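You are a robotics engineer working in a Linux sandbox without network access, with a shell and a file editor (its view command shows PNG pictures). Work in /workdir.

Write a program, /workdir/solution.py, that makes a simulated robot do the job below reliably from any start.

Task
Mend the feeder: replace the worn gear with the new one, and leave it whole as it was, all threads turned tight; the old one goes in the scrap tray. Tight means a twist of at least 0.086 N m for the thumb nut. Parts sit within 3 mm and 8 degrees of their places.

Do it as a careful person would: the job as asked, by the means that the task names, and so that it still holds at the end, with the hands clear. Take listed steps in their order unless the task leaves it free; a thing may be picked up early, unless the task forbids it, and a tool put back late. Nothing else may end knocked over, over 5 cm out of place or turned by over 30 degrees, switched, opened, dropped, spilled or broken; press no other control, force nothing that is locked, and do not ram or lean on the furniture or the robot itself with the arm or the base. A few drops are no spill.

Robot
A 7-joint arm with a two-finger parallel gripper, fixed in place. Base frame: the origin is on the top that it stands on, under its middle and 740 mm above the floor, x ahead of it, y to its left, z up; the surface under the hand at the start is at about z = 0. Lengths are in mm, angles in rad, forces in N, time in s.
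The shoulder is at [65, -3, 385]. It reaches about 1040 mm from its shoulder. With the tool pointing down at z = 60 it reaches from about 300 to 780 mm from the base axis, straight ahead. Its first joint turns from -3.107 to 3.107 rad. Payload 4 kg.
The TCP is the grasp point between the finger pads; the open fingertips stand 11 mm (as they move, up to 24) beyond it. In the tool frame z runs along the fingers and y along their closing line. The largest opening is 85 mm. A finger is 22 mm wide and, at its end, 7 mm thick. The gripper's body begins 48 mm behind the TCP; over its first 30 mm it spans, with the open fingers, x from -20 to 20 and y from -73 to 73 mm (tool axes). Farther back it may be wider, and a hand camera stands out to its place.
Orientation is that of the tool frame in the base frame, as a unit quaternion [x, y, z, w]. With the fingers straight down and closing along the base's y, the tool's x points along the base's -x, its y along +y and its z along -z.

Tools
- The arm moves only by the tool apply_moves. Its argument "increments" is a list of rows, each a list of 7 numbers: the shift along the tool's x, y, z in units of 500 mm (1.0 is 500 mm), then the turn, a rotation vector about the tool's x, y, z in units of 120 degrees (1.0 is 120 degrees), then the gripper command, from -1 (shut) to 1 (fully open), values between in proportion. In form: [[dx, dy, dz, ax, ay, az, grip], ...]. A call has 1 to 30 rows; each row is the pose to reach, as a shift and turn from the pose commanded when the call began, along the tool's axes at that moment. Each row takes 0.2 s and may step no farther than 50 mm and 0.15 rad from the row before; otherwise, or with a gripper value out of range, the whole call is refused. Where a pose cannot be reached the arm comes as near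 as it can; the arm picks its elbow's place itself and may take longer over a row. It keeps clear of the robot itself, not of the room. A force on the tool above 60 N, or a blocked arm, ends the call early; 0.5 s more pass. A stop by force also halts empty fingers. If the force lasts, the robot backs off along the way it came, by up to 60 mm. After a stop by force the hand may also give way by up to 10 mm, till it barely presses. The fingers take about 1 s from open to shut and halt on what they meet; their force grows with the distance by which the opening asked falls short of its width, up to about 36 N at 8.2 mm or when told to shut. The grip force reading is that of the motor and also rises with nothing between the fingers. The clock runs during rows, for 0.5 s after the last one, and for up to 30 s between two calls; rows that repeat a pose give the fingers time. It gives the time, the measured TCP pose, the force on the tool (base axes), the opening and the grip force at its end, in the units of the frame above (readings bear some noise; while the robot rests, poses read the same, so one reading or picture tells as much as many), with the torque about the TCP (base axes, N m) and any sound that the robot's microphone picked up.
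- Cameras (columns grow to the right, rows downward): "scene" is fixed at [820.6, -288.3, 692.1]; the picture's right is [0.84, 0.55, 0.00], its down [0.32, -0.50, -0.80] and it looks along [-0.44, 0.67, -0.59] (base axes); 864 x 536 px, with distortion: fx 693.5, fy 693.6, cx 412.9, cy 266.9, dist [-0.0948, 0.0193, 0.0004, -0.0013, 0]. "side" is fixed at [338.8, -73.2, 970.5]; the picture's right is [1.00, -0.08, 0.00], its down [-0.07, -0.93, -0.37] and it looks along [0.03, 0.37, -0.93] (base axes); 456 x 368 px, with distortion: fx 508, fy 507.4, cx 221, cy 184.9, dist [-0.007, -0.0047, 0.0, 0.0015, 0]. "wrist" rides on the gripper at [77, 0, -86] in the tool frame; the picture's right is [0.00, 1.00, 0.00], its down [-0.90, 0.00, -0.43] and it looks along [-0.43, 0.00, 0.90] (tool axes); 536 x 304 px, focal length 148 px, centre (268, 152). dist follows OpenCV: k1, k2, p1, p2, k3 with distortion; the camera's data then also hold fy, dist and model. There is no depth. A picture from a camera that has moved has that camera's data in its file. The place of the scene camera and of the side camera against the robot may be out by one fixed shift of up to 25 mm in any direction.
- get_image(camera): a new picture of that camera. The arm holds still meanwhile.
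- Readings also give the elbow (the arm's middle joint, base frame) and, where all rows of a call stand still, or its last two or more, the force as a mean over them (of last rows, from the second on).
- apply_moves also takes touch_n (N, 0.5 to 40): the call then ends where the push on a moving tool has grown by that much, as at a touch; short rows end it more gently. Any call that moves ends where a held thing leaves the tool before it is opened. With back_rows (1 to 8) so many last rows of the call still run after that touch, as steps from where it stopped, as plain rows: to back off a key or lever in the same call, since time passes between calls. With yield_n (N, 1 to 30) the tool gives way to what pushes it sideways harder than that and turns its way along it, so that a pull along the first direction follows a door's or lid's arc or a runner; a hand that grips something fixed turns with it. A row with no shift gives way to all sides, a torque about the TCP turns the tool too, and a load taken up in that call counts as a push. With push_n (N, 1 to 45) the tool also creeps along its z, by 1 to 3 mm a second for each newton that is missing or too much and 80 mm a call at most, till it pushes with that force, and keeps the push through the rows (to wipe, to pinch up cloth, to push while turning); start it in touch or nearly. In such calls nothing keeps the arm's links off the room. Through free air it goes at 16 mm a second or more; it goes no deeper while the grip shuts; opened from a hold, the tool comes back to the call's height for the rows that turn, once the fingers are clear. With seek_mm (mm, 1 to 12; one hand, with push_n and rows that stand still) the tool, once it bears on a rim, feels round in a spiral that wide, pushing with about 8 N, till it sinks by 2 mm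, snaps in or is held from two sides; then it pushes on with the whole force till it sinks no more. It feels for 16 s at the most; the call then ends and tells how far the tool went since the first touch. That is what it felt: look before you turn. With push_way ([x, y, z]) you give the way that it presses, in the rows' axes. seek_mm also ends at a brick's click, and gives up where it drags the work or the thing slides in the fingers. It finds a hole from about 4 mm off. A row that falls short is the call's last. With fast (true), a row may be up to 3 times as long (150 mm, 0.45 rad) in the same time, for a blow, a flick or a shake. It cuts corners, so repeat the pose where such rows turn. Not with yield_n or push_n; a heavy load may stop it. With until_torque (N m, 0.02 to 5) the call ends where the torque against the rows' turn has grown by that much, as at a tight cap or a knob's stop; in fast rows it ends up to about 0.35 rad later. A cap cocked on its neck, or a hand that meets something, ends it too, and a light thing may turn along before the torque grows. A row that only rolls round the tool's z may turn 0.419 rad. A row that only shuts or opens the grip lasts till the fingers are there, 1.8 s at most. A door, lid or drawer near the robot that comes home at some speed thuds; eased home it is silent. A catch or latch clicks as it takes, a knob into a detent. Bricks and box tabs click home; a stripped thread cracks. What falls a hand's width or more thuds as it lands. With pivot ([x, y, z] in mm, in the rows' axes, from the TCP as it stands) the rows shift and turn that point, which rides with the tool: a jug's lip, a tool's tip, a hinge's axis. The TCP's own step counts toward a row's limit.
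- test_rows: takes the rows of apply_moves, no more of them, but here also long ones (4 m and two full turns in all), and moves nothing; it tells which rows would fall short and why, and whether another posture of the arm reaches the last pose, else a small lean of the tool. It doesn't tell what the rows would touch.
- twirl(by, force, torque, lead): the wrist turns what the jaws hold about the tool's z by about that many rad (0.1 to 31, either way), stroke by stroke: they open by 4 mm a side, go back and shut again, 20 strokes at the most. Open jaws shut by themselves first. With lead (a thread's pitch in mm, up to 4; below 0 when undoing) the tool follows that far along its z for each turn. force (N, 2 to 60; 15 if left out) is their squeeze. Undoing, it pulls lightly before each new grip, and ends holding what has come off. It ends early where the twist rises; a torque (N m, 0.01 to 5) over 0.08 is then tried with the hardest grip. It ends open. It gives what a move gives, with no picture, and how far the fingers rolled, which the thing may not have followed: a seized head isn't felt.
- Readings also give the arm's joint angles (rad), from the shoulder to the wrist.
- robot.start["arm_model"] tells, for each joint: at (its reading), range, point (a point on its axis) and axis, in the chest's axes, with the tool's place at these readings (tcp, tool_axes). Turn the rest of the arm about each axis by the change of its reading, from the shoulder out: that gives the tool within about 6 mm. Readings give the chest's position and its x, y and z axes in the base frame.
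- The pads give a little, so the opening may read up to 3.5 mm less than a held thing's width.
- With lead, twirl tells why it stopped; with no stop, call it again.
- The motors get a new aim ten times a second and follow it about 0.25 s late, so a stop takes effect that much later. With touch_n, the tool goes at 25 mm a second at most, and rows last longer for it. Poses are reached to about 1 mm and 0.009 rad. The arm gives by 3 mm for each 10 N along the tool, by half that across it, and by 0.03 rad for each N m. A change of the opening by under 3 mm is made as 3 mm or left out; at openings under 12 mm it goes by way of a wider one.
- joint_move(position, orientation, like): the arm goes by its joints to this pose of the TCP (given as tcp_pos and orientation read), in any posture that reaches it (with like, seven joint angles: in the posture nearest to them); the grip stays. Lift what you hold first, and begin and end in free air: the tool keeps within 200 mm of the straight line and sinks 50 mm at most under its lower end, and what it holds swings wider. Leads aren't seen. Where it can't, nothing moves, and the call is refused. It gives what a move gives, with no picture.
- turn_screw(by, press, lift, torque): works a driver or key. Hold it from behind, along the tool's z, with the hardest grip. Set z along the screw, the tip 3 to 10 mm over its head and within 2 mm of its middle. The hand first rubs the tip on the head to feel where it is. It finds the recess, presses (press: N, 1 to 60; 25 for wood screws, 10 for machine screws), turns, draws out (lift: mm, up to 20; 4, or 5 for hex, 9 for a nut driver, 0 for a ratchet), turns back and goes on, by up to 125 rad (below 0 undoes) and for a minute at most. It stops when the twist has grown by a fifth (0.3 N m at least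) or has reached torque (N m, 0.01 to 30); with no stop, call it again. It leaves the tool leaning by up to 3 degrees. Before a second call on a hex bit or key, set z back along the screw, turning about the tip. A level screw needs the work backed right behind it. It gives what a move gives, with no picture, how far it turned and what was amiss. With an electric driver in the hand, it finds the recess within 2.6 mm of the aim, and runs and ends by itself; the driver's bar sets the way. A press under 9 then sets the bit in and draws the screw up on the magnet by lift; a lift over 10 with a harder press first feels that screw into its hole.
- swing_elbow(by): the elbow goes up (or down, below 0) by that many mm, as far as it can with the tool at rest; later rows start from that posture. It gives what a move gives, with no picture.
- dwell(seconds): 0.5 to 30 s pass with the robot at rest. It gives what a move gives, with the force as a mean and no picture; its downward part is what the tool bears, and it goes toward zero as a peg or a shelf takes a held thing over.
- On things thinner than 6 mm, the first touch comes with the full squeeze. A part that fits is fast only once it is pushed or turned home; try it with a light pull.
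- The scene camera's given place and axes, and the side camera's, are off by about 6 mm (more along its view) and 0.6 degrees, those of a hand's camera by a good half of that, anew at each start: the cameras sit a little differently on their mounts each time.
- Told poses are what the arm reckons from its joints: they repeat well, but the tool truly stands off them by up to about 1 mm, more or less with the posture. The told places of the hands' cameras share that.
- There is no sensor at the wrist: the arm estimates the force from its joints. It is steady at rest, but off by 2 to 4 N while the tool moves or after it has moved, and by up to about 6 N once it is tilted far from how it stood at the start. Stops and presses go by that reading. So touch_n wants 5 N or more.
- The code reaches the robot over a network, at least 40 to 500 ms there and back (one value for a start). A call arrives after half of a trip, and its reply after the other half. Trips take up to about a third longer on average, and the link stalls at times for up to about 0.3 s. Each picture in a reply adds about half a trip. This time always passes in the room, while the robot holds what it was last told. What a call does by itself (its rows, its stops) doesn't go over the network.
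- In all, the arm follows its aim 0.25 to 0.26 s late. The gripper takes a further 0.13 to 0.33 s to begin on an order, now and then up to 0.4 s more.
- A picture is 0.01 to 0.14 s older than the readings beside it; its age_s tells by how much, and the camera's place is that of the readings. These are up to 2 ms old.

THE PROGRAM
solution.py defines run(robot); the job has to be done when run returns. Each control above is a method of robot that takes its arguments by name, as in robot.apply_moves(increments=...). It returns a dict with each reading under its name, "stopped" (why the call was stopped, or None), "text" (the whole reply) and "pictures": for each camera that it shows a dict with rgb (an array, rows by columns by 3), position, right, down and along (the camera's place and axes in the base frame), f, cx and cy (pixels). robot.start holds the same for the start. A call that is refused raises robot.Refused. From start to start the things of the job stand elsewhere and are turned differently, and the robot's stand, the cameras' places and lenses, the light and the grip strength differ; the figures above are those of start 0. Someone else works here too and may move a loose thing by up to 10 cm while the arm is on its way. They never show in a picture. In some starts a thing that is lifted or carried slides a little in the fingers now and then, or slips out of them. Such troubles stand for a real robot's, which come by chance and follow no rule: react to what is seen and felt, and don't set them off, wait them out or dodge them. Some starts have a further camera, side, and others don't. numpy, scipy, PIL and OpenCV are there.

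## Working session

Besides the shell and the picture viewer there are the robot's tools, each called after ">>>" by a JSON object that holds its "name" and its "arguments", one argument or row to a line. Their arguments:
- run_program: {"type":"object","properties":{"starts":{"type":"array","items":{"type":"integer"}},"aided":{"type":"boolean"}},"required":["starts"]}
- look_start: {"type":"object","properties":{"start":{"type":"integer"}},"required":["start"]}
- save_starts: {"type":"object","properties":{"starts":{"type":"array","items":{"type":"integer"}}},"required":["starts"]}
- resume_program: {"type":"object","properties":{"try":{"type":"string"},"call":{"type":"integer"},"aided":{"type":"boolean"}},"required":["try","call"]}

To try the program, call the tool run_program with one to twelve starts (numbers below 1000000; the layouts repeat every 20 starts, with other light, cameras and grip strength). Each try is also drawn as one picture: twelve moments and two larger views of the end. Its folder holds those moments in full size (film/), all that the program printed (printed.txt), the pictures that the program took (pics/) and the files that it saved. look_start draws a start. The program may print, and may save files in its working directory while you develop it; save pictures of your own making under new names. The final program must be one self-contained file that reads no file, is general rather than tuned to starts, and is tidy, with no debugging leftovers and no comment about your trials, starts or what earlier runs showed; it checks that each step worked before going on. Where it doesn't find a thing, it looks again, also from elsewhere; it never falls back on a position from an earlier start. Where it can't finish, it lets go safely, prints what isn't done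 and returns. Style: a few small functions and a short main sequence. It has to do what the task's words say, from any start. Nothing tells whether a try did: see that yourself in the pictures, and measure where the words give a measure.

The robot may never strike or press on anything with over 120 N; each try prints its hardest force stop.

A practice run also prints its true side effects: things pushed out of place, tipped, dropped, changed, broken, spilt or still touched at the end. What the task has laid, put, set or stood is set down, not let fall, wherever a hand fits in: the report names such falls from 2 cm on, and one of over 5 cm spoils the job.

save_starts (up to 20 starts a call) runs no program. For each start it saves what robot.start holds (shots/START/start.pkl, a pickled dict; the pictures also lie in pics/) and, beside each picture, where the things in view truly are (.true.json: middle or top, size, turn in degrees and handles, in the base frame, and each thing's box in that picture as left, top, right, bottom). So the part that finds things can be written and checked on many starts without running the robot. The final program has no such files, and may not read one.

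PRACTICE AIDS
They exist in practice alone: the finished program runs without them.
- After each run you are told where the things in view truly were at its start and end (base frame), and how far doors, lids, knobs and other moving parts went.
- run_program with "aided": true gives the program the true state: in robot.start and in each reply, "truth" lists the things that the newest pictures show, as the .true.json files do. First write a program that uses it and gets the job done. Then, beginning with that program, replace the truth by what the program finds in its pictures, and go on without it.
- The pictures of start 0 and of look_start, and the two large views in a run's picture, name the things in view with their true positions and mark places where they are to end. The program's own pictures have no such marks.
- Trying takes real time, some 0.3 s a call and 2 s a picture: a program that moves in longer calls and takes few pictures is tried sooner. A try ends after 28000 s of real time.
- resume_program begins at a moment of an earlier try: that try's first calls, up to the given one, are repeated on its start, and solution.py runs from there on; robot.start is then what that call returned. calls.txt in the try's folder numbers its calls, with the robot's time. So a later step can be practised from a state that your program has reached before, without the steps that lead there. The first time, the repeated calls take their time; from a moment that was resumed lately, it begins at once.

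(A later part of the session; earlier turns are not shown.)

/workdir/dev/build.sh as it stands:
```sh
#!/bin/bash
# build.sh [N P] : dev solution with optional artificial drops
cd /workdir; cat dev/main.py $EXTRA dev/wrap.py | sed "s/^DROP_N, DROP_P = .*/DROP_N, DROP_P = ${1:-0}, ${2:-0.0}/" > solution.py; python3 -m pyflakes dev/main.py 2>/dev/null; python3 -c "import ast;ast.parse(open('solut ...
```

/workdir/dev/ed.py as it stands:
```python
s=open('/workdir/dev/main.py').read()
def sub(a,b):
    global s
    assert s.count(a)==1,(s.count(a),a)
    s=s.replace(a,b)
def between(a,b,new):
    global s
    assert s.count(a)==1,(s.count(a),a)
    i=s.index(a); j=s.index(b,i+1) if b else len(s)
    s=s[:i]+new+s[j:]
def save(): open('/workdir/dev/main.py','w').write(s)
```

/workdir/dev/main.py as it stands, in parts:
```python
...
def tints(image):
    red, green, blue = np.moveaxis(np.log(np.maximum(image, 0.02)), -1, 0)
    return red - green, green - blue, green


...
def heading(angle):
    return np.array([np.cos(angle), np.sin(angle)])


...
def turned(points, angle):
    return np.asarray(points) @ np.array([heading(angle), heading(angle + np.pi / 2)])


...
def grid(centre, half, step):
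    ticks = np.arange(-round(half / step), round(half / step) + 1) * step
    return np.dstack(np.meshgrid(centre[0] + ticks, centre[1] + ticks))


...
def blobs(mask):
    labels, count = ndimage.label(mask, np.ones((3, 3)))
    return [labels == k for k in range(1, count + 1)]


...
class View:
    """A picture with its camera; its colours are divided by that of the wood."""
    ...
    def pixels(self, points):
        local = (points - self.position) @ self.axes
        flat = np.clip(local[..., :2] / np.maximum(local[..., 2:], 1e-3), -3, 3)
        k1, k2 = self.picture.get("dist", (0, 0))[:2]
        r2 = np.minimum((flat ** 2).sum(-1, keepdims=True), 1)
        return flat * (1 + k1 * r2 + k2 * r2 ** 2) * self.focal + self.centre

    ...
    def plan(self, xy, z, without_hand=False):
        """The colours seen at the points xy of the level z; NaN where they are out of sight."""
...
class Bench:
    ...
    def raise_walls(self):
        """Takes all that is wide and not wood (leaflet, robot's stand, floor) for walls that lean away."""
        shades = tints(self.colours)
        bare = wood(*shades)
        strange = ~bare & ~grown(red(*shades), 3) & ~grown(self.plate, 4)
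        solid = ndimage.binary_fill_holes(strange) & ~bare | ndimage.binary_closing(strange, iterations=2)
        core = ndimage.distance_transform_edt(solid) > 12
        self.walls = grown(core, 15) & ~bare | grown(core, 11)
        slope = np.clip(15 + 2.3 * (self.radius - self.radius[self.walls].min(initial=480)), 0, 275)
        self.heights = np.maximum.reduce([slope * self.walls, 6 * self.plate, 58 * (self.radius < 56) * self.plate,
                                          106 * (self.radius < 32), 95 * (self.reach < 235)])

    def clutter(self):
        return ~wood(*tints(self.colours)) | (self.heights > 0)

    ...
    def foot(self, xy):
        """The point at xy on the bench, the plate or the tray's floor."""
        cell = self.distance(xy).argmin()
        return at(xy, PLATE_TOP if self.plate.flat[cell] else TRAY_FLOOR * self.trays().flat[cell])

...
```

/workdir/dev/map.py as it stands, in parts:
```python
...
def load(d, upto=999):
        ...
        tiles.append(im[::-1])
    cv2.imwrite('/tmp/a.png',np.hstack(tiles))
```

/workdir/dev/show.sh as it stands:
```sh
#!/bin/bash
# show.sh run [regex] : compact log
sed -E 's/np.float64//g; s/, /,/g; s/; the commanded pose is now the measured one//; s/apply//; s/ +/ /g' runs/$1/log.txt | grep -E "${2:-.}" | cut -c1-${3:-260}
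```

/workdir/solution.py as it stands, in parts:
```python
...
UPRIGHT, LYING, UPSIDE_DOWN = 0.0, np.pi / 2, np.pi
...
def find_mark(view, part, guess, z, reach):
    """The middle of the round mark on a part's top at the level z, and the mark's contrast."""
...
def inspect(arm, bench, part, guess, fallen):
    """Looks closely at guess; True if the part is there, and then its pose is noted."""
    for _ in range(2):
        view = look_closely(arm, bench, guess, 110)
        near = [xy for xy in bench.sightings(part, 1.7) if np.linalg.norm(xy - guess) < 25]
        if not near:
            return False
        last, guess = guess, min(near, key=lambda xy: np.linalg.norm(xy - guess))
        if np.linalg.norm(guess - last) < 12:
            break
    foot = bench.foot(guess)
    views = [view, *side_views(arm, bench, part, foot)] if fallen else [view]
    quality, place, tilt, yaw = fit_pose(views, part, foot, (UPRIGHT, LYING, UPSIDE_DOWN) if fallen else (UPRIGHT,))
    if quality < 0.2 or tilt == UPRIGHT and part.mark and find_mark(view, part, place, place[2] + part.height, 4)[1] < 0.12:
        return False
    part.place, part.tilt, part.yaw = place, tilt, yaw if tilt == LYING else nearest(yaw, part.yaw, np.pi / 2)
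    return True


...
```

```bash
cd /workdir && dev/show.sh 024_start11 ' v0|#' 190 | sed -n 18,75p
```

```text
 # spot False [ 515.6 -229.33] 129.139
 74 v015 put_by<remove ('new',704,30,8,78,0) ('cool',516,-229,64,0,0) ('thum',447,-208,7,174,0) ('thum',396,-152,7,140,0) ('worn',510,-100,59,0,0) ('scra',611,-206,13,-89,0)
 82 v016 look_down<look_closely<inspect ('new',704,30,8,78,0) ('cool',516,-229,11,0,0) ('thum',447,-208,7,174,0) ('thum',396,-152,7,140,0) ('scra',611,-206,13,-89,0)
 # pose new gear [-39] -0.334 [703.1 29.17 0. ] 0.0 0.0
 85 v017 look_down<look_closely<looks_round ('new',704,30,8,78,0) ('cool',516,-229,11,0,0) ('thum',447,-208,7,174,0) ('thum',396,-152,7,140,0) ('worn',510,-100,59,0,0) ('scra',611,-206,13,-8
 88 v018 survey<looks_round<locate ('new',704,30,8,78,0) ('cool',516,-229,11,0,0) ('thum',447,-208,7,174,0) ('thum',396,-152,7,140,0) ('scra',611,-206,13,-89,0)
 90 v019 survey<looks_round<locate ('new',704,30,8,78,0) ('cool',516,-229,11,0,0) ('thum',447,-208,7,174,0) ('thum',396,-152,7,140,0) ('worn',510,-100,59,0,0) ('scra',611,-206,13,-89,0)
 92 v020 survey<looks_round<locate ('new',704,30,8,78,0) ('cool',516,-229,11,0,0) ('thum',447,-208,7,174,0) ('thum',396,-152,7,140,0) ('scra',611,-206,13,-89,0)
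 94 v021 look_down<looks_round<locate ('new',704,30,8,78,0) ('cool',516,-229,11,0,0) ('thum',447,-208,7,174,0) ('thum',396,-152,7,140,0) ('worn',510,-100,59,0,0) ('scra',611,-206,13,-89,0)
 96 v022 look_down<looks_round<locate ('new',704,30,8,78,0) ('cool',516,-229,11,0,0) ('thum',447,-208,7,174,0) ('thum',396,-152,7,140,0) ('worn',510,-100,59,0,0) ('scra',611,-206,13,-89,0)
 99 v023 look_down<looks_round<locate ('new',704,30,8,78,0) ('cool',516,-229,11,0,0) ('thum',447,-208,7,174,0) ('thum',396,-152,7,140,0) ('worn',510,-100,59,0,0)
102 v024 look_down<looks_round<locate ('new',704,30,8,78,0) ('cool',516,-229,11,0,0) ('thum',447,-208,7,174,0) ('thum',396,-152,7,140,0) ('scra',611,-206,13,-89,0)
104 v025 look_down<looks_round<locate ('new',704,30,8,78,0) ('cool',516,-229,11,0,0) ('thum',447,-208,7,174,0) ('thum',396,-152,7,140,0) ('worn',510,-100,59,0,0) ('scra',611,-206,13,-89,0)
106 v026 look_down<looks_round<locate ('new',704,30,8,78,0) ('cool',516,-229,11,0,0) ('thum',447,-208,7,174,0) ('thum',396,-152,7,140,0) ('worn',510,-100,59,0,0) ('scra',611,-206,13,-89,0)
 # AGAIN the new gear was not found
112 v027 look_down<look_closely<inspect ('new',704,30,8,78,0) ('cool',516,-229,11,0,0) ('thum',447,-208,7,174,0) ('thum',396,-152,7,140,0) ('worn',510,-100,59,0,0) ('scra',611,-206,13,-89,0)
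 # pose first nut [128] 0.456 [ 446.17 -208.37 0. ] 0.0 0.0
115 v028 pick_up<exercise ('new',704,30,8,78,0) ('cool',516,-229,11,0,0) ('thum',447,-208,7,174,0) ('thum',396,-152,7,140,0) ('worn',510,-100,59,0,0) ('scra',611,-206,13,-89,0)
 # close first nut [ 446.9 -208.24] 0.551
 # spot True [ 479.6 -340.33] 241.868
121 v029 put_by<exercise ('new',704,30,8,78,0) ('cool',516,-229,11,0,0) ('thum',479,-341,58,173,0) ('thum',396,-152,7,140,0) ('worn',510,-100,59,0,0) ('scra',611,-206,13,-89,0)
128 v030 look_down<look_closely<inspect ('new',704,30,8,78,0) ('cool',516,-229,11,0,0) ('thum',479,-340,7,173,0) ('thum',396,-152,7,140,0) ('worn',510,-100,59,0,0) ('scra',611,-206,13,-89,0)
131 v031 side_views<inspect<locate ('new',704,30,8,78,0) ('cool',516,-229,11,0,0) ('thum',479,-340,7,173,0) ('thum',396,-152,7,140,0) ('scra',611,-206,13,-89,0)
133 v032 side_views<inspect<locate ('new',704,30,8,78,0) ('cool',516,-229,11,0,0) ('thum',479,-340,7,173,0) ('thum',396,-152,7,140,0) ('scra',611,-206,13,-89,0)
 # pose first nut [135,116,108] 0.367 [ 478.81 -340.48 0. ] 0.0 0.0
 # TUMBLE 0 first nut
148 v033 look_down<look_closely<inspect ('new',704,30,8,78,0) ('cool',516,-229,11,0,0) ('thum',477,-338,9,142,90) ('thum',396,-152,7,140,0) ('worn',510,-100,59,0,0) ('scra',611,-206,13,-89,0
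151 v034 side_views<inspect<locate ('new',704,30,8,78,0) ('cool',516,-229,11,0,0) ('thum',477,-338,9,142,90) ('thum',396,-152,7,140,0) ('scra',611,-206,13,-89,0)
153 v035 side_views<inspect<locate ('new',704,30,8,78,0) ('cool',516,-229,11,0,0) ('thum',477,-338,9,142,90) ('thum',396,-152,7,140,0) ('scra',611,-206,13,-89,0)
 # pose first nut [102,119,104] 0.398 [ 475.6 -338.76 0. ] 1.571 2.443
 # TUMBLE 1 first nut
168 v036 look_down<look_closely<inspect ('new',704,30,8,78,0) ('cool',516,-229,11,0,0) ('thum',474,-338,7,-35,180) ('thum',396,-152,7,140,0) ('worn',510,-100,59,0,0) ('scra',611,-206,13,-89,
171 v037 side_views<inspect<locate ('new',704,30,8,78,0) ('cool',516,-229,11,0,0) ('thum',474,-338,7,-35,180) ('thum',396,-152,7,140,0) ('scra',611,-206,13,-89,0)
173 v038 side_views<inspect<locate ('new',704,30,8,78,0) ('cool',516,-229,11,0,0) ('thum',474,-338,7,-35,180) ('thum',396,-152,7,140,0) ('scra',611,-206,13,-89,0)
 # pose first nut [98,103,119] 0.347 [ 473.47 -338.58 0. ] 3.142 0.0
 # TUMBLE 2 first nut
188 v039 look_down<look_closely<inspect ('new',704,30,8,78,0) ('cool',516,-229,11,0,0) ('thum',472,-337,9,-125,90) ('thum',396,-152,7,140,0) ('worn',510,-100,59,0,0) ('scra',611,-206,13,-89,
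191 v040 side_views<inspect<locate ('new',704,30,8,78,0) ('cool',516,-229,11,0,0) ('thum',472,-337,9,-125,90) ('thum',396,-152,7,140,0) ('scra',611,-206,13,-89,0)
193 v041 side_views<inspect<locate ('new',704,30,8,78,0) ('cool',516,-229,11,0,0) ('thum',472,-337,9,-125,90) ('thum',396,-152,7,140,0) ('scra',611,-206,13,-89,0)
 # pose first nut [89,104,90] 0.355 [ 470.85 -337.68 0. ] 1.571 5.76
 # TUMBLE 3 first nut
208 v042 look_down<look_closely<inspect ('new',704,30,8,78,0) ('cool',516,-229,11,0,0) ('thum',469,-337,7,-175,0) ('thum',396,-152,7,140,0) ('worn',510,-100,59,0,0) ('scra',611,-206,13,-89,0
211 v043 side_views<inspect<locate ('new',704,30,8,78,0) ('cool',516,-229,11,0,0) ('thum',469,-337,7,-175,0) ('thum',396,-152,7,140,0) ('scra',611,-206,13,-89,0)
213 v044 side_views<inspect<locate ('new',704,30,8,78,0) ('cool',516,-229,11,0,0) ('thum',469,-337,7,-175,0) ('thum',396,-152,7,140,0) ('scra',611,-206,13,-89,0)
 # pose first nut [136,120,111] 0.37 [ 468.1 -337.33 0. ] 0.0 0.0
215 v045 pick_up<exercise ('new',704,30,8,78,0) ('cool',516,-229,11,0,0) ('thum',469,-337,7,-175,0) ('thum',396,-152,7,140,0) ('scra',611,-206,13,-89,0)
 # close first nut [ 468.42 -337.05] 0.541
 # spot False [ 386.6 -223.33] 173.948
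221 v046 put_by<exercise ('new',704,30,8,78,0) ('cool',516,-229,11,0,0) ('thum',387,-223,58,-175,0) ('thum',396,-152,7,140,0) ('scra',611,-206,13,-89,0)
228 v047 look_down<look_closely<inspect ('new',704,30,8,78,0) ('cool',516,-229,11,0,0) ('thum',387,-224,7,-100,0) ('thum',396,-152,7,140,0) ('worn',510,-100,59,0,0) ('scra',611,-206,13,-89,0
 # pose fan [629] 0.307 [ 514.48 -230.53 0. ] 0.0 0.0
231 v048 pick_up<exercise ('new',704,30,8,78,0) ('cool',516,-229,11,0,0) ('thum',387,-224,7,-100,0) ('thum',396,-152,7,140,0) ('worn',510,-100,59,0,0) ('scra',611,-206,13,-89,0)
 # close fan [ 516.29 -228.9 ] 0.754
 # spot True [ 437.6 -382.33] 299.046
237 v049 put_by<exercise ('new',704,30,8,78,0) ('cool',438,-382,65,0,0) ('thum',387,-224,7,-100,0) ('thum',396,-152,7,140,0) ('scra',611,-206,13,-89,0)
244 v050 look_down<look_closely<inspect ('new',704,30,8,78,0) ('cool',438,-382,11,0,0) ('thum',387,-224,7,-100,0) ('thum',396,-152,7,140,0) ('scra',611,-206,13,-89,0)
247 v051 side_views<inspect<locate ('new',704,30,8,78,0) ('cool',438,-382,11,0,0) ('thum',387,-224,7,-100,0) ('thum',396,-152,7,140,0) ('scra',611,-206,13,-89,0)
250 v052 side_views<inspect<locate ('new',704,30,8,78,0) ('cool',438,-382,11,0,0) ('thum',387,-224,7,-100,0) ('thum',396,-152,7,140,0)
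```

```bash
cd /workdir && cat > dev/t15.py <<'EOF'
import sys; sys.path.insert(0,'dev')
from map import *
import main
b,D,m=load('runs/024_start11',16)
v=View(D[15]['pic'],m)
xy=grid((704,30),25,0.2)
c=v.plan(xy,15)
sh=tints(c)
raw=cv2.remap(v.picture['rgb'],v.pixels(np.insert(xy,2,15,axis=-1)).astype(np.float32),None,cv2.INTER_CUBIC)
tiles=[raw[...,::-1]]
for f in (brass,wood,ground): tiles.append(np.repeat((f(*sh)*255).astype(np.uint8)[...,None],3,2))
top=np.hstack(tiles)
full=v.picture['rgb'][...,::-1]
full=cv2.resize(full,(top.shape[1],int(full.shape[0]*top.shape[1]/full.shape[1])))
cv2.imwrite('/tmp/a.png',np.vstack([top,full]))
r=np.linalg.norm(xy-(704,30),axis=2)
for a,bb in ((0,2),(2,3),(3,4),(4,5),(5,6),(6,8),(10,20)): print(a,bb,[round(float(np.median(s[(r>=a)&(r<bb)])),2) for s in sh])
print(v.position)
EOF
python3 dev/t15.py
```

```text
0 2 [0.0, 0.09, -0.42]
2 3 [0.01, 0.14, -0.46]
3 4 [0.02, 0.17, -0.48]
4 5 [0.02, 0.16, -0.44]
5 6 [0.01, 0.1, -0.34]
6 8 [-0.01, 0.02, -0.19]
10 20 [-0.01, -0.0, -0.03]
[707.7190684   33.04924133 318.9447895 ]
```

View /tmp/a.png

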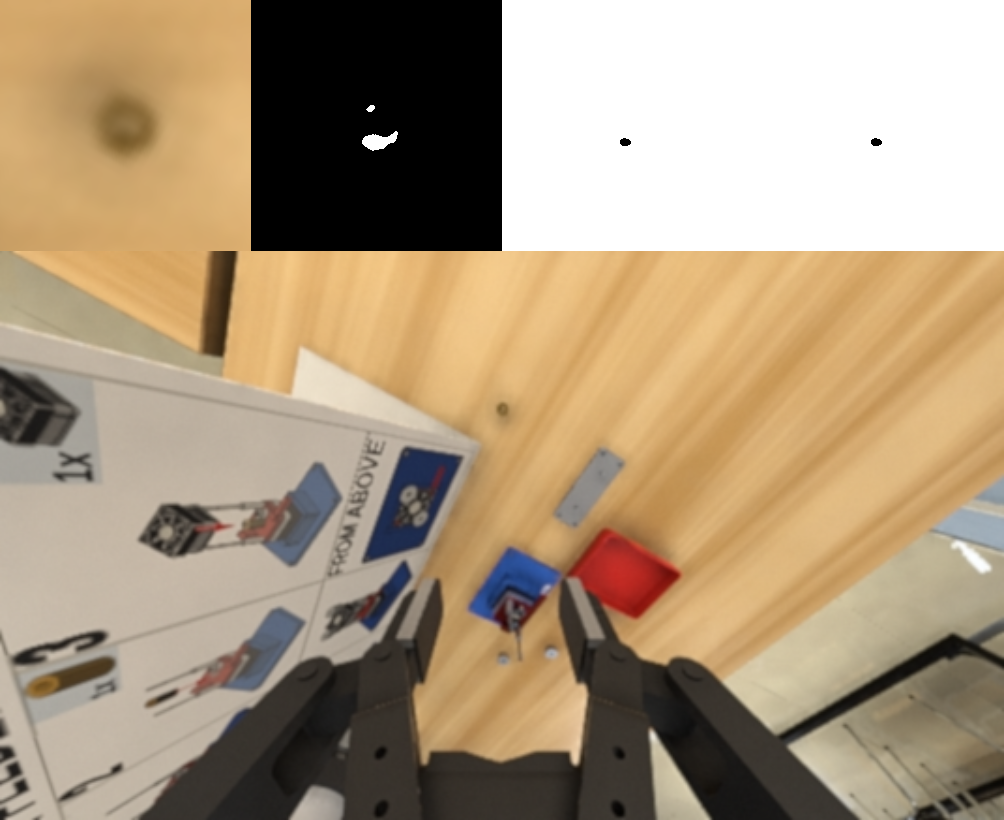

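```bash
cd /workdir && cat > dev/t16.py <<'EOF'
import sys; sys.path.insert(0,'dev')
from map import *
tiles=[]
for a in sys.argv[1:]:
    d,n=a.split(':'); b,D,m=load('runs/'+d,int(n))
    T=[t for x in D for t in x['truth']]
    leaf=[t for t in T if t['name']=='leaflet'][0]; gear=[t for t in T if t['name'].startswith('new')][0]
    print(leaf, gear['centre'], b.centre)
    im=np.clip(np.nan_to_num(b.colours)*[170,140,95],0,255).astype(np.uint8)[...,::-1].copy()
    im[b.walls]=im[b.walls]//2+(b.heights[b.walls][:,None]/275*[0,120,0]).astype(np.uint8)
    im=cv2.resize(im,None,fx=2,fy=2,interpolation=cv2.INTER_NEAREST)
    px=lambda s: tuple(((np.array(s[:2])-b.xy[0,0])/1.5).astype(int).tolist())
    cv2.circle(im,px(gear['centre']),8,(255,0,255),1); cv2.circle(im,px(leaf['centre']),4,(0,0,255),2)
    tiles.append(im[::-1])
cv2.imwrite('/tmp/a.png',np.hstack(tiles))
EOF
python3 dev/t16.py 024_start11:11; ls shots | head -30; ls runs/024_start11/film | head -3
```

```text
{'name': 'leaflet', 'centre': [448.0, 120.0, 133.0], 'size': [420.0, 193.0, 265.0], 'yaw': 2.0, 'tilt': 0, 'foot_top_z': [0.0, 265.0]} [704.0, 30.0, 8.0] [ 509.59516592 -100.3341505 ]
0
1
10
11
12
13
14
15
16
17
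18
19
2
3
4
5
6
7
8
9
00_0s.png
01_25s.png
02_37s.pngTraceback (most recent call last):
  File "/workdir/dev/t16.py", line 10, in <module>
    im[b.walls]=im[b.walls]//2+(b.heights[b.walls][:,None]/275*[0,120,0]).astype(np.uint8)
                                ~~~~~~~~~^^^^^^^^^
TypeError: 'NoneType' object is not subscriptable
```

View /tmp/a.png

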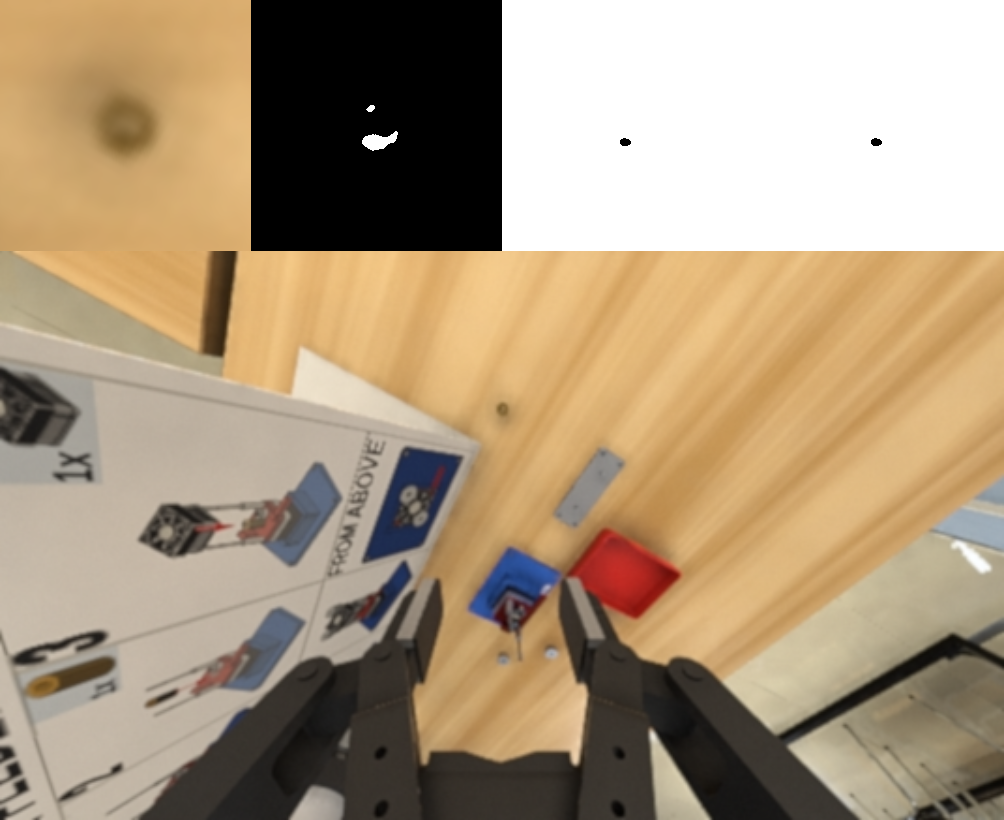

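```bash
cd /workdir && cat > dev/t17.py <<'EOF'
import json,glob,numpy as np,sys
sys.path.insert(0,'dev'); from main import turned
for s in range(20):
    T={}
    for f in glob.glob(f'shots/{s}/pics/*.true.json'):
        j=json.load(open(f)); j=j if isinstance(j,list) else j.get('things',j)
        for t in j: T[t['name']]=t
    if s==0: print(list(T))
    L=T.get('leaflet')
    if not L: print(s,'no leaflet'); continue
    c=np.array(L['centre'][:2]); y=np.radians(L['yaw'])
    o=[]
    for k in T:
        if k[:3] in('new','coo','scr') and 'centre' in T[k]: o.append((k[:3],turned(np.array(T[k]['centre'][:2])-c,-y).round().astype(int).tolist()))
    print(s,L['size'],L['yaw'],sorted(o))
EOF
python3 dev/t17.py; python3 dev/t16.py 024_start11:12 >/dev/null
```

```text
['new gear', 'cooling fan', 'thumb nut', 'scrap tray', 'leaflet']
0 [420.0, 193.0, 265.0] -6.0 [('coo', [229, -191]), ('new', [348, -237])]
1 [420.0, 193.0, 265.0] 0.0 [('coo', [100, -279]), ('new', [118, -193]), ('scr', [212, -180])]
2 [420.0, 193.0, 265.0] 60.0 [('coo', [126, -254]), ('new', [114, -396])]
3 [420.0, 193.0, 265.0] 31.0 [('coo', [241, -153]), ('new', [183, -274])]
4 no leaflet
5 no leaflet
6 [420.0, 193.0, 265.0] -40.0 [('coo', [70, -241]), ('new', [80, -321])]
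7 no leaflet
8 no leaflet
9 no leaflet
10 [420.0, 193.0, 265.0] -37.0 [('coo', [103, -221]), ('new', [110, -367]), ('scr', [306, -143])]
11 no leaflet
12 [420.0, 193.0, 265.0] -29.0 [('coo', [52, -233]), ('new', [203, -361])]
13 no leaflet
14 [420.0, 193.0, 265.0] 1.0 [('coo', [78, -276]), ('new', [-25, -277]), ('scr', [270, -175])]
15 [420.0, 193.0, 265.0] -4.0 [('coo', [136, -252]), ('new', [161, -147])]
16 [420.0, 193.0, 265.0] -51.0 [('coo', [109, -185]), ('new', [182, -124]), ('scr', [199, -286])]
17 no leaflet
18 [420.0, 193.0, 265.0] -1.0 [('coo', [104, -201]), ('new', [-66, -161]), ('scr', [86, -308])]
19 [420.0, 193.0, 265.0] -7.0 [('coo', [215, -219]), ('new', [91, -254]), ('scr', [344, -121])]
```

View /tmp/a.png

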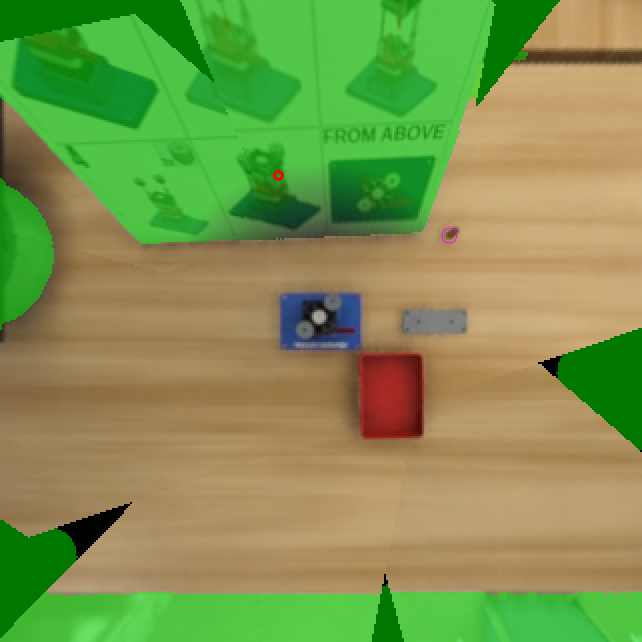

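```bash
cd /workdir && cp dev/main.py dev/main_v3.py && cat > /tmp/e.py <<'EOF'
import sys; sys.path.insert(0,'/workdir/dev')
from ed import *
import ed
between('''        slope = np.clip(15 + 2.3''','''    def clutter(self):''','''        slope = np.full(bare.shape, 275.0)
        for wall in blobs(self.walls & (self.radius < 380)):
            depths = (self.xy[wall] - self.centre) @ heading(np.radians(range(0, 360, 2)))
            fronts = depths.min(0)
            facing = ((depths < fronts + 9).sum(0) * (fronts > 0.6 * fronts.max()) + fronts / 100).argmax()
            slope[wall] = np.minimum(15 + 2.3 * (depths[:, facing] - fronts[facing]), 275)
        self.heights = np.maximum.reduce([slope * self.walls, 6 * self.plate, 58 * (self.radius < 56) * self.plate,
                                          106 * (self.radius < 32), 95 * (self.reach < 235)])

''')
sub('''walls that lean away."""''','''walls that lean away from a straight foot."""''')
save()
EOF
python3 /tmp/e.py; cat > dev/t18.py <<'EOF'
import sys; sys.path.insert(0,'dev')
from map import *
tiles=[]
for d in sys.argv[1:]:
    try:
        D=[pickle.load(open(p,'rb')) for p in sorted(glob.glob(d+'/v0*.pkl'))[:14]]
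        n=max(i for i,x in enumerate(D) if x['who'].startswith('survey'))+1
        b,D,m=load(d,n)
    except Exception as e: print(d,'ERR',e); continue
    T=[t for x in D for t in x['truth'] or []]
    leaf=[t for t in T if t['name']=='leaflet']
    if leaf:
        leaf=leaf[0]; q=turned(b.xy-leaf['centre'][:2],-np.radians(leaf['yaw']))
        true=np.where((abs(q[...,0])<210)&(abs(q[...,1])<96),np.clip((q[...,1]+96.5)*2.3,0,265),0)
        m_=(true>20)&(b.radius<400)
        e=(b.heights-true)[m_]
        print(d,np.percentile(e,[0,1,50,99]).round())
    else: print(d,'no leaflet')
    im=np.clip(np.nan_to_num(b.colours)*[170,140,95],0,255).astype(np.uint8)[...,::-1].copy()
    im[b.walls]=im[b.walls]//3+(b.heights[b.walls][:,None]/275*[0,160,0]).astype(np.uint8)
    tiles.append(cv2.resize(im[::-1],(250,250)))
while len(tiles)%5: tiles.append(tiles[0]*0)
cv2.imwrite('/tmp/a.png',np.vstack([np.hstack(tiles[i:i+5]) for i in range(0,len(tiles),5)]))
EOF
python3 dev/t18.py runs/014_start{1,2,3,4,5,7,9,14} runs/015_start0 runs/023_* runs/024_start11
```

```text
runs/014_start1 [ 8.  8.  8. 88.]
runs/014_start2 [  9.   9.   9. 112.]
runs/014_start3 [-265.    9.   12.  186.]
runs/014_start4 [ 10.  10.  18. 192.]
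runs/014_start5 [10. 10. 14. 14.]
runs/014_start7 [-265.   10.   15.  162.]
runs/014_start9 [ 10.  10.  13. 188.]
runs/014_start14 [ 3.  3. 10. 23.]
runs/015_start0 ERR max() iterable argument is empty
runs/023_start10 [10. 10. 13. 27.]
runs/023_start12 [ 7.  8. 10. 24.]
runs/023_start13 [ 9.  9. 12. 36.]
runs/023_start15 [ 10.  10.  12. 152.]
runs/023_start16 [10. 10. 13. 28.]
runs/023_start17 [10. 10. 13. 13.]
runs/023_start18 [ 8.  8. 10. 24.]
runs/023_start19 [-22.   7.  10. 191.]
runs/023_start6 [10. 10. 15. 15.]
runs/023_start8 [ 10.  10.  17. 180.]
runs/024_start11 [10. 10. 17. 17.]
```

View /tmp/a.png

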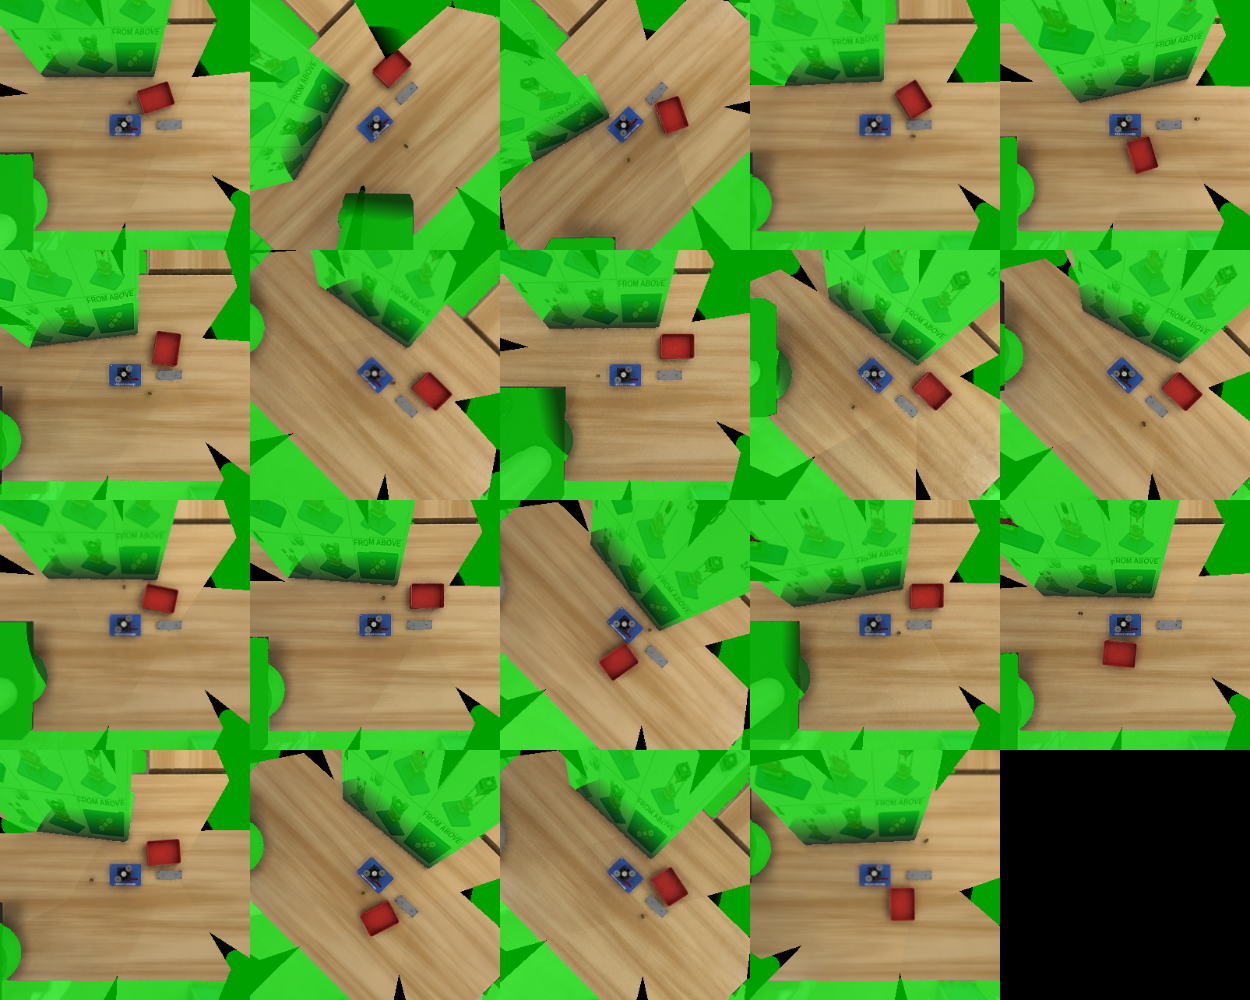

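```bash
cd /workdir && cat > /tmp/e.py <<'EOF'
import sys; sys.path.insert(0,'/workdir/dev')
from ed import *
sub('''    if quality < 0.2 or tilt == UPRIGHT and part.mark and find_mark(view, part, place, place[2] + part.height, 4)[1] < 0.12:
        return False
''','''    marked = tilt == UPRIGHT and part.mark
    if quality < (0.1 if marked else 0.2) or marked and find_mark(view, part, place, place[2] + part.height, 4)[1] < 0.12:
        return False
''')
save()
EOF
python3 /tmp/e.py; dev/build.sh; tail -5 solution.py
```

```text
        _run(_Proxy(robot))
    except Exception:
        traceback.print_exc(file=_LOG); print(traceback.format_exc()[-100:])
        p = _Proxy(robot); p.k = 900; p.get_image(camera='wrist'); p.get_image(camera='scene')
    _LOG.flush()
```

>>> {"name": "run_program", "arguments": {
  "starts": [2,3,6,8,9,10,11,13,16,19],
  "aided": true
}}

```text
start 2: the program ran to its end; ended at 1097 s after 189 calls; force stops 0; side effects: none; picture: runs/025_start2/film.png
truly, at the start (base frame, mm): new gear middle [124.0, 350.0, 8.0], turned -2.0 degrees; cooling fan middle [7.0, 431.0, 81.0], turned 45.0 degrees; thumb nut middle [7.0, 453.0, 98.0], turned 45.0 degrees; thumb nut middle [7.0, 409.0, 98.0], turned 45.0 degrees; worn gear middle [7.0, 431.0, 59.0], turned 45.0 degrees; scrap tray top [67.0, 640.0, 4.0], turned 45.0 degrees; leaflet middle [-276.0, 449.0, 133.0], turned 60.0 degrees
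truly, at the end (base frame, mm): new gear middle [7.0, 431.0, 59.0], turned 45.0 degrees; cooling fan middle [7.0, 432.0, 80.0], turned 45.0 degrees; thumb nut middle [7.0, 453.0, 98.0], turned -68.0 degrees; thumb nut middle [7.0, 409.0, 98.0], turned 19.0 degrees; worn gear middle [68.0, 640.0, 12.0], turned 60.0 degrees; scrap tray top [67.0, 640.0, 4.0], turned 45.0 degrees; leaflet middle [-276.0, 449.0, 133.0], turned 60.0 degrees; scrap tray middle [67.0, 640.0, 13.0], turned 45.0 degrees
The feeder is mended.

start 3: the program ran to its end; ended at 1033 s after 177 calls; force stops 0; side effects: none; picture: runs/025_start3/film.png
truly, at the start (base frame, mm): new gear middle [161.0, 439.0, 8.0], turned -26.0 degrees; cooling fan middle [148.0, 573.0, 81.0], turned 45.0 degrees; thumb nut middle [148.0, 595.0, 98.0], turned 45.0 degrees; thumb nut middle [148.0, 551.0, 98.0], turned 45.0 degrees; scrap tray top [319.0, 610.0, 4.0], turned -71.0 degrees; leaflet middle [-137.0, 580.0, 133.0], turned 31.0 degrees
truly, at the end (base frame, mm): new gear middle [148.0, 573.0, 59.0], turned 1.0 degrees; cooling fan middle [148.0, 573.0, 80.0], turned 45.0 degrees; thumb nut middle [148.0, 595.0, 98.0], turned -118.0 degrees; thumb nut middle [148.0, 551.0, 98.0], turned -140.0 degrees; worn gear middle [319.0, 610.0, 12.0], turned 90.0 degrees; scrap tray top [319.0, 610.0, 4.0], turned -71.0 degrees; leaflet middle [-137.0, 580.0, 133.0], turned 31.0 degrees; scrap tray middle [319.0, 610.0, 13.0], turned -71.0 degrees
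The feeder is mended.

start 6: the program ran to its end; ended at 1024 s after 196 calls; force stops 0; side effects: none; picture: runs/025_start6/film.png
truly, at the start (base frame, mm): new gear middle [493.0, -180.0, 8.0], turned 10.0 degrees; cooling fan middle [537.0, -113.0, 81.0], turned -45.0 degrees; thumb nut middle [559.0, -113.0, 98.0], turned -45.0 degrees; thumb nut middle [516.0, -113.0, 98.0], turned -45.0 degrees; scrap tray top [554.0, -272.0, 4.0], turned 27.0 degrees; leaflet middle [638.0, 117.0, 133.0], turned -40.0 degrees
truly, at the end (base frame, mm): new gear middle [537.0, -113.0, 59.0], turned 90.0 degrees; cooling fan middle [538.0, -113.0, 80.0], turned -45.0 degrees; thumb nut middle [559.0, -113.0, 98.0], turned 155.0 degrees; thumb nut middle [516.0, -113.0, 98.0], turned -82.0 degrees; worn gear middle [555.0, -271.0, 12.0], turned 30.0 degrees; scrap tray top [554.0, -272.0, 4.0], turned 27.0 degrees; scrap tray middle [554.0, -272.0, 13.0], turned 27.0 degrees; leaflet middle [638.0, 117.0, 133.0], turned -40.0 degrees
Again: the second nut has moved.
The feeder is mended.

start 8: the program ran to its end; ended at 1053 s after 180 calls; force stops 0; side effects: none; picture: runs/025_start8/film.png
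truly, at the start (base frame, mm): new gear middle [639.0, -305.0, 8.0], turned 89.0 degrees; cooling fan middle [573.0, -148.0, 81.0], turned -45.0 degrees; thumb nut middle [595.0, -148.0, 98.0], turned -45.0 degrees; thumb nut middle [551.0, -148.0, 98.0], turned -45.0 degrees; scrap tray top [735.0, -190.0, 4.0], turned 123.0 degrees
truly, at the end (base frame, mm): new gear middle [573.0, -148.0, 59.0], turned 13.0 degrees; cooling fan middle [573.0, -148.0, 80.0], turned -45.0 degrees; thumb nut middle [595.0, -148.0, 98.0], turned 145.0 degrees; thumb nut middle [551.0, -148.0, 98.0], turned 120.0 degrees; worn gear middle [734.0, -191.0, 12.0], turned -90.0 degrees; scrap tray top [735.0, -190.0, 4.0], turned 123.0 degrees; leaflet middle [583.0, 123.0, 133.0], turned -42.0 degrees; scrap tray middle [735.0, -190.0, 13.0], turned 123.0 degrees
The feeder is mended.

start 9: the program ran to its end; ended at 1409 s after 414 calls; force stops 0; side effects: none; picture: runs/025_start9/film.png
truly, at the start (base frame, mm): new gear middle [608.0, -213.0, 8.0], turned -75.0 degrees; cooling fan middle [537.0, -184.0, 81.0], turned -45.0 degrees; thumb nut middle [559.0, -184.0, 98.0], turned -45.0 degrees; thumb nut middle [516.0, -184.0, 98.0], turned -45.0 degrees; worn gear middle [537.0, -184.0, 59.0], turned -45.0 degrees; scrap tray top [746.0, -244.0, 4.0], turned -45.0 degrees
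truly, at the end (base frame, mm): new gear middle [537.0, -184.0, 59.0], turned -90.0 degrees; cooling fan middle [537.0, -184.0, 80.0], turned -45.0 degrees; thumb nut middle [559.0, -184.0, 98.0], turned 131.0 degrees; thumb nut middle [516.0, -184.0, 98.0], turned 130.0 degrees; worn gear middle [747.0, -245.0, 12.0], turned -45.0 degrees; scrap tray top [746.0, -244.0, 4.0], turned -45.0 degrees; leaflet middle [549.0, 116.0, 133.0], turned -36.0 degrees; scrap tray middle [746.0, -244.0, 13.0], turned -45.0 degrees
Again: the new gear is not home.
Again: the new gear is not home.
Again: the new gear is not home.
Again: the new gear is not home.
Again: the new gear is not home.
Again: the new gear is not home.
The feeder is mended.

start 10: the program ran to its end; ended at 1018 s after 180 calls; force stops 0; side effects: none; picture: runs/025_start10/film.png
truly, at the start (base frame, mm): new gear middle [349.0, -128.0, 8.0], turned -37.0 degrees; cooling fan middle [431.0, -7.0, 81.0], turned -45.0 degrees; thumb nut middle [453.0, -7.0, 98.0], turned -45.0 degrees; thumb nut middle [409.0, -7.0, 98.0], turned -45.0 degrees; scrap tray top [640.0, -67.0, 4.0], turned -45.0 degrees; leaflet middle [482.0, 231.0, 133.0], turned -37.0 degrees; scrap tray middle [640.0, -67.0, 13.0], turned -45.0 degrees
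truly, at the end (base frame, mm): new gear middle [431.0, -7.0, 59.0], turned -1.0 degrees; cooling fan middle [431.0, -7.0, 80.0], turned -45.0 degrees; thumb nut middle [453.0, -7.0, 98.0], turned 123.0 degrees; thumb nut middle [409.0, -7.0, 98.0], turned 103.0 degrees; worn gear middle [640.0, -67.0, 12.0], turned -30.0 degrees; scrap tray top [640.0, -67.0, 4.0], turned -45.0 degrees; leaflet middle [482.0, 231.0, 133.0], turned -37.0 degrees; scrap tray middle [640.0, -67.0, 13.0], turned -45.0 degrees
The feeder is mended.

start 11: the program ran to its end; ended at 1034 s after 182 calls; force stops 0; side effects: none; picture: runs/025_start11/film.png
truly, at the start (base frame, mm): new gear middle [704.0, 30.0, 8.0], turned 78.0 degrees; cooling fan middle [510.0, -100.0, 81.0], turned 0.0 degrees; thumb nut middle [526.0, -85.0, 98.0], turned 0.0 degrees; thumb nut middle [494.0, -116.0, 98.0], turned 0.0 degrees; scrap tray top [611.0, -206.0, 4.0], turned -89.0 degrees
truly, at the end (base frame, mm): new gear middle [510.0, -100.0, 59.0], turned 63.0 degrees; cooling fan middle [510.0, -100.0, 80.0], turned 0.0 degrees; thumb nut middle [525.0, -85.0, 98.0], turned 165.0 degrees; thumb nut middle [494.0, -115.0, 98.0], turned 173.0 degrees; worn gear middle [610.0, -206.0, 12.0], turned -75.0 degrees; scrap tray top [611.0, -206.0, 4.0], turned -89.0 degrees; leaflet middle [448.0, 120.0, 133.0], turned 2.0 degrees; scrap tray middle [611.0, -206.0, 13.0], turned -89.0 degrees
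The feeder is mended.

start 13: the program ran to its end; ended at 1015 s after 183 calls; force stops 0; side effects: none; picture: runs/025_start13/film.png
truly, at the start (base frame, mm): new gear middle [406.0, 344.0, 8.0], turned 89.0 degrees; cooling fan middle [410.0, 200.0, 81.0], turned 0.0 degrees; thumb nut middle [426.0, 215.0, 98.0], turned 0.0 degrees; thumb nut middle [395.0, 184.0, 98.0], turned 0.0 degrees; scrap tray top [538.0, 296.0, 4.0], turned -12.0 degrees
truly, at the end (base frame, mm): cooling fan middle [410.0, 199.0, 80.0], turned 0.0 degrees; thumb nut middle [426.0, 215.0, 98.0], turned -96.0 degrees; thumb nut middle [395.0, 184.0, 98.0], turned 168.0 degrees; worn gear middle [539.0, 296.0, 12.0], turned 0.0 degrees; scrap tray top [538.0, 296.0, 4.0], turned -12.0 degrees; scrap tray middle [538.0, 296.0, 13.0], turned -12.0 degrees; leaflet middle [324.0, 471.0, 133.0], turned -1.0 degrees
The feeder is mended.

start 16: the program ran to its end; ended at 1163 s after 205 calls; force stops 0; side effects: none; picture: runs/025_start16/film.png
truly, at the start (base frame, mm): new gear middle [666.0, -166.0, 8.0], turned -27.0 degrees; cooling fan middle [573.0, -148.0, 81.0], turned -45.0 degrees; thumb nut middle [595.0, -148.0, 98.0], turned -45.0 degrees; thumb nut middle [551.0, -148.0, 98.0], turned -45.0 degrees; worn gear middle [573.0, -148.0, 59.0], turned -45.0 degrees; scrap tray top [551.0, -282.0, 4.0], turned 35.0 degrees; leaflet middle [648.0, 53.0, 133.0], turned -51.0 degrees; scrap tray middle [551.0, -282.0, 13.0], turned 35.0 degrees
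truly, at the end (base frame, mm): new gear middle [573.0, -149.0, 59.0], turned 62.0 degrees; cooling fan middle [573.0, -149.0, 80.0], turned -44.0 degrees; thumb nut middle [595.0, -148.0, 98.0], turned 129.0 degrees; thumb nut middle [551.0, -148.0, 98.0], turned 59.0 degrees; worn gear middle [551.0, -284.0, 12.0], turned 30.0 degrees; scrap tray top [551.0, -282.0, 4.0], turned 35.0 degrees; leaflet middle [648.0, 53.0, 133.0], turned -51.0 degrees; scrap tray middle [551.0, -282.0, 13.0], turned 35.0 degrees
Again: the second nut is not in the fingers.
The feeder is mended.

start 19: the program ran to its end; ended at 1295 s after 349 calls; force stops 0; side effects: none; picture: runs/025_start19/film.png
truly, at the start (base frame, mm): new gear middle [382.0, 281.0, 8.0], turned 146.0 degrees; cooling fan middle [510.0, 300.0, 81.0], turned 0.0 degrees; thumb nut middle [526.0, 315.0, 98.0], turned 0.0 degrees; thumb nut middle [495.0, 284.0, 98.0], turned 0.0 degrees; worn gear middle [510.0, 300.0, 59.0], turned 0.0 degrees; scrap tray top [650.0, 382.0, 4.0], turned 4.0 degrees; scrap tray middle [650.0, 382.0, 13.0], turned 4.0 degrees; leaflet middle [323.0, 544.0, 133.0], turned -7.0 degrees
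truly, at the end (base frame, mm): new gear middle [510.0, 300.0, 59.0], turned -44.0 degrees; cooling fan middle [510.0, 299.0, 80.0], turned 90.0 degrees; thumb nut middle [526.0, 315.0, 98.0], turned -167.0 degrees; thumb nut middle [495.0, 284.0, 98.0], turned 174.0 degrees; worn gear middle [651.0, 382.0, 12.0], turned 60.0 degrees; scrap tray top [650.0, 382.0, 4.0], turned 4.0 degrees; scrap tray middle [650.0, 382.0, 13.0], turned 4.0 degrees; leaflet middle [323.0, 544.0, 133.0], turned -7.0 degrees
Again: the fan is not in the fingers.
Again: the new gear is not in the fingers.
Again: the new gear was not found.
Again: the new gear has moved.
Again: the new gear does not go on.
The feeder is mended.
```

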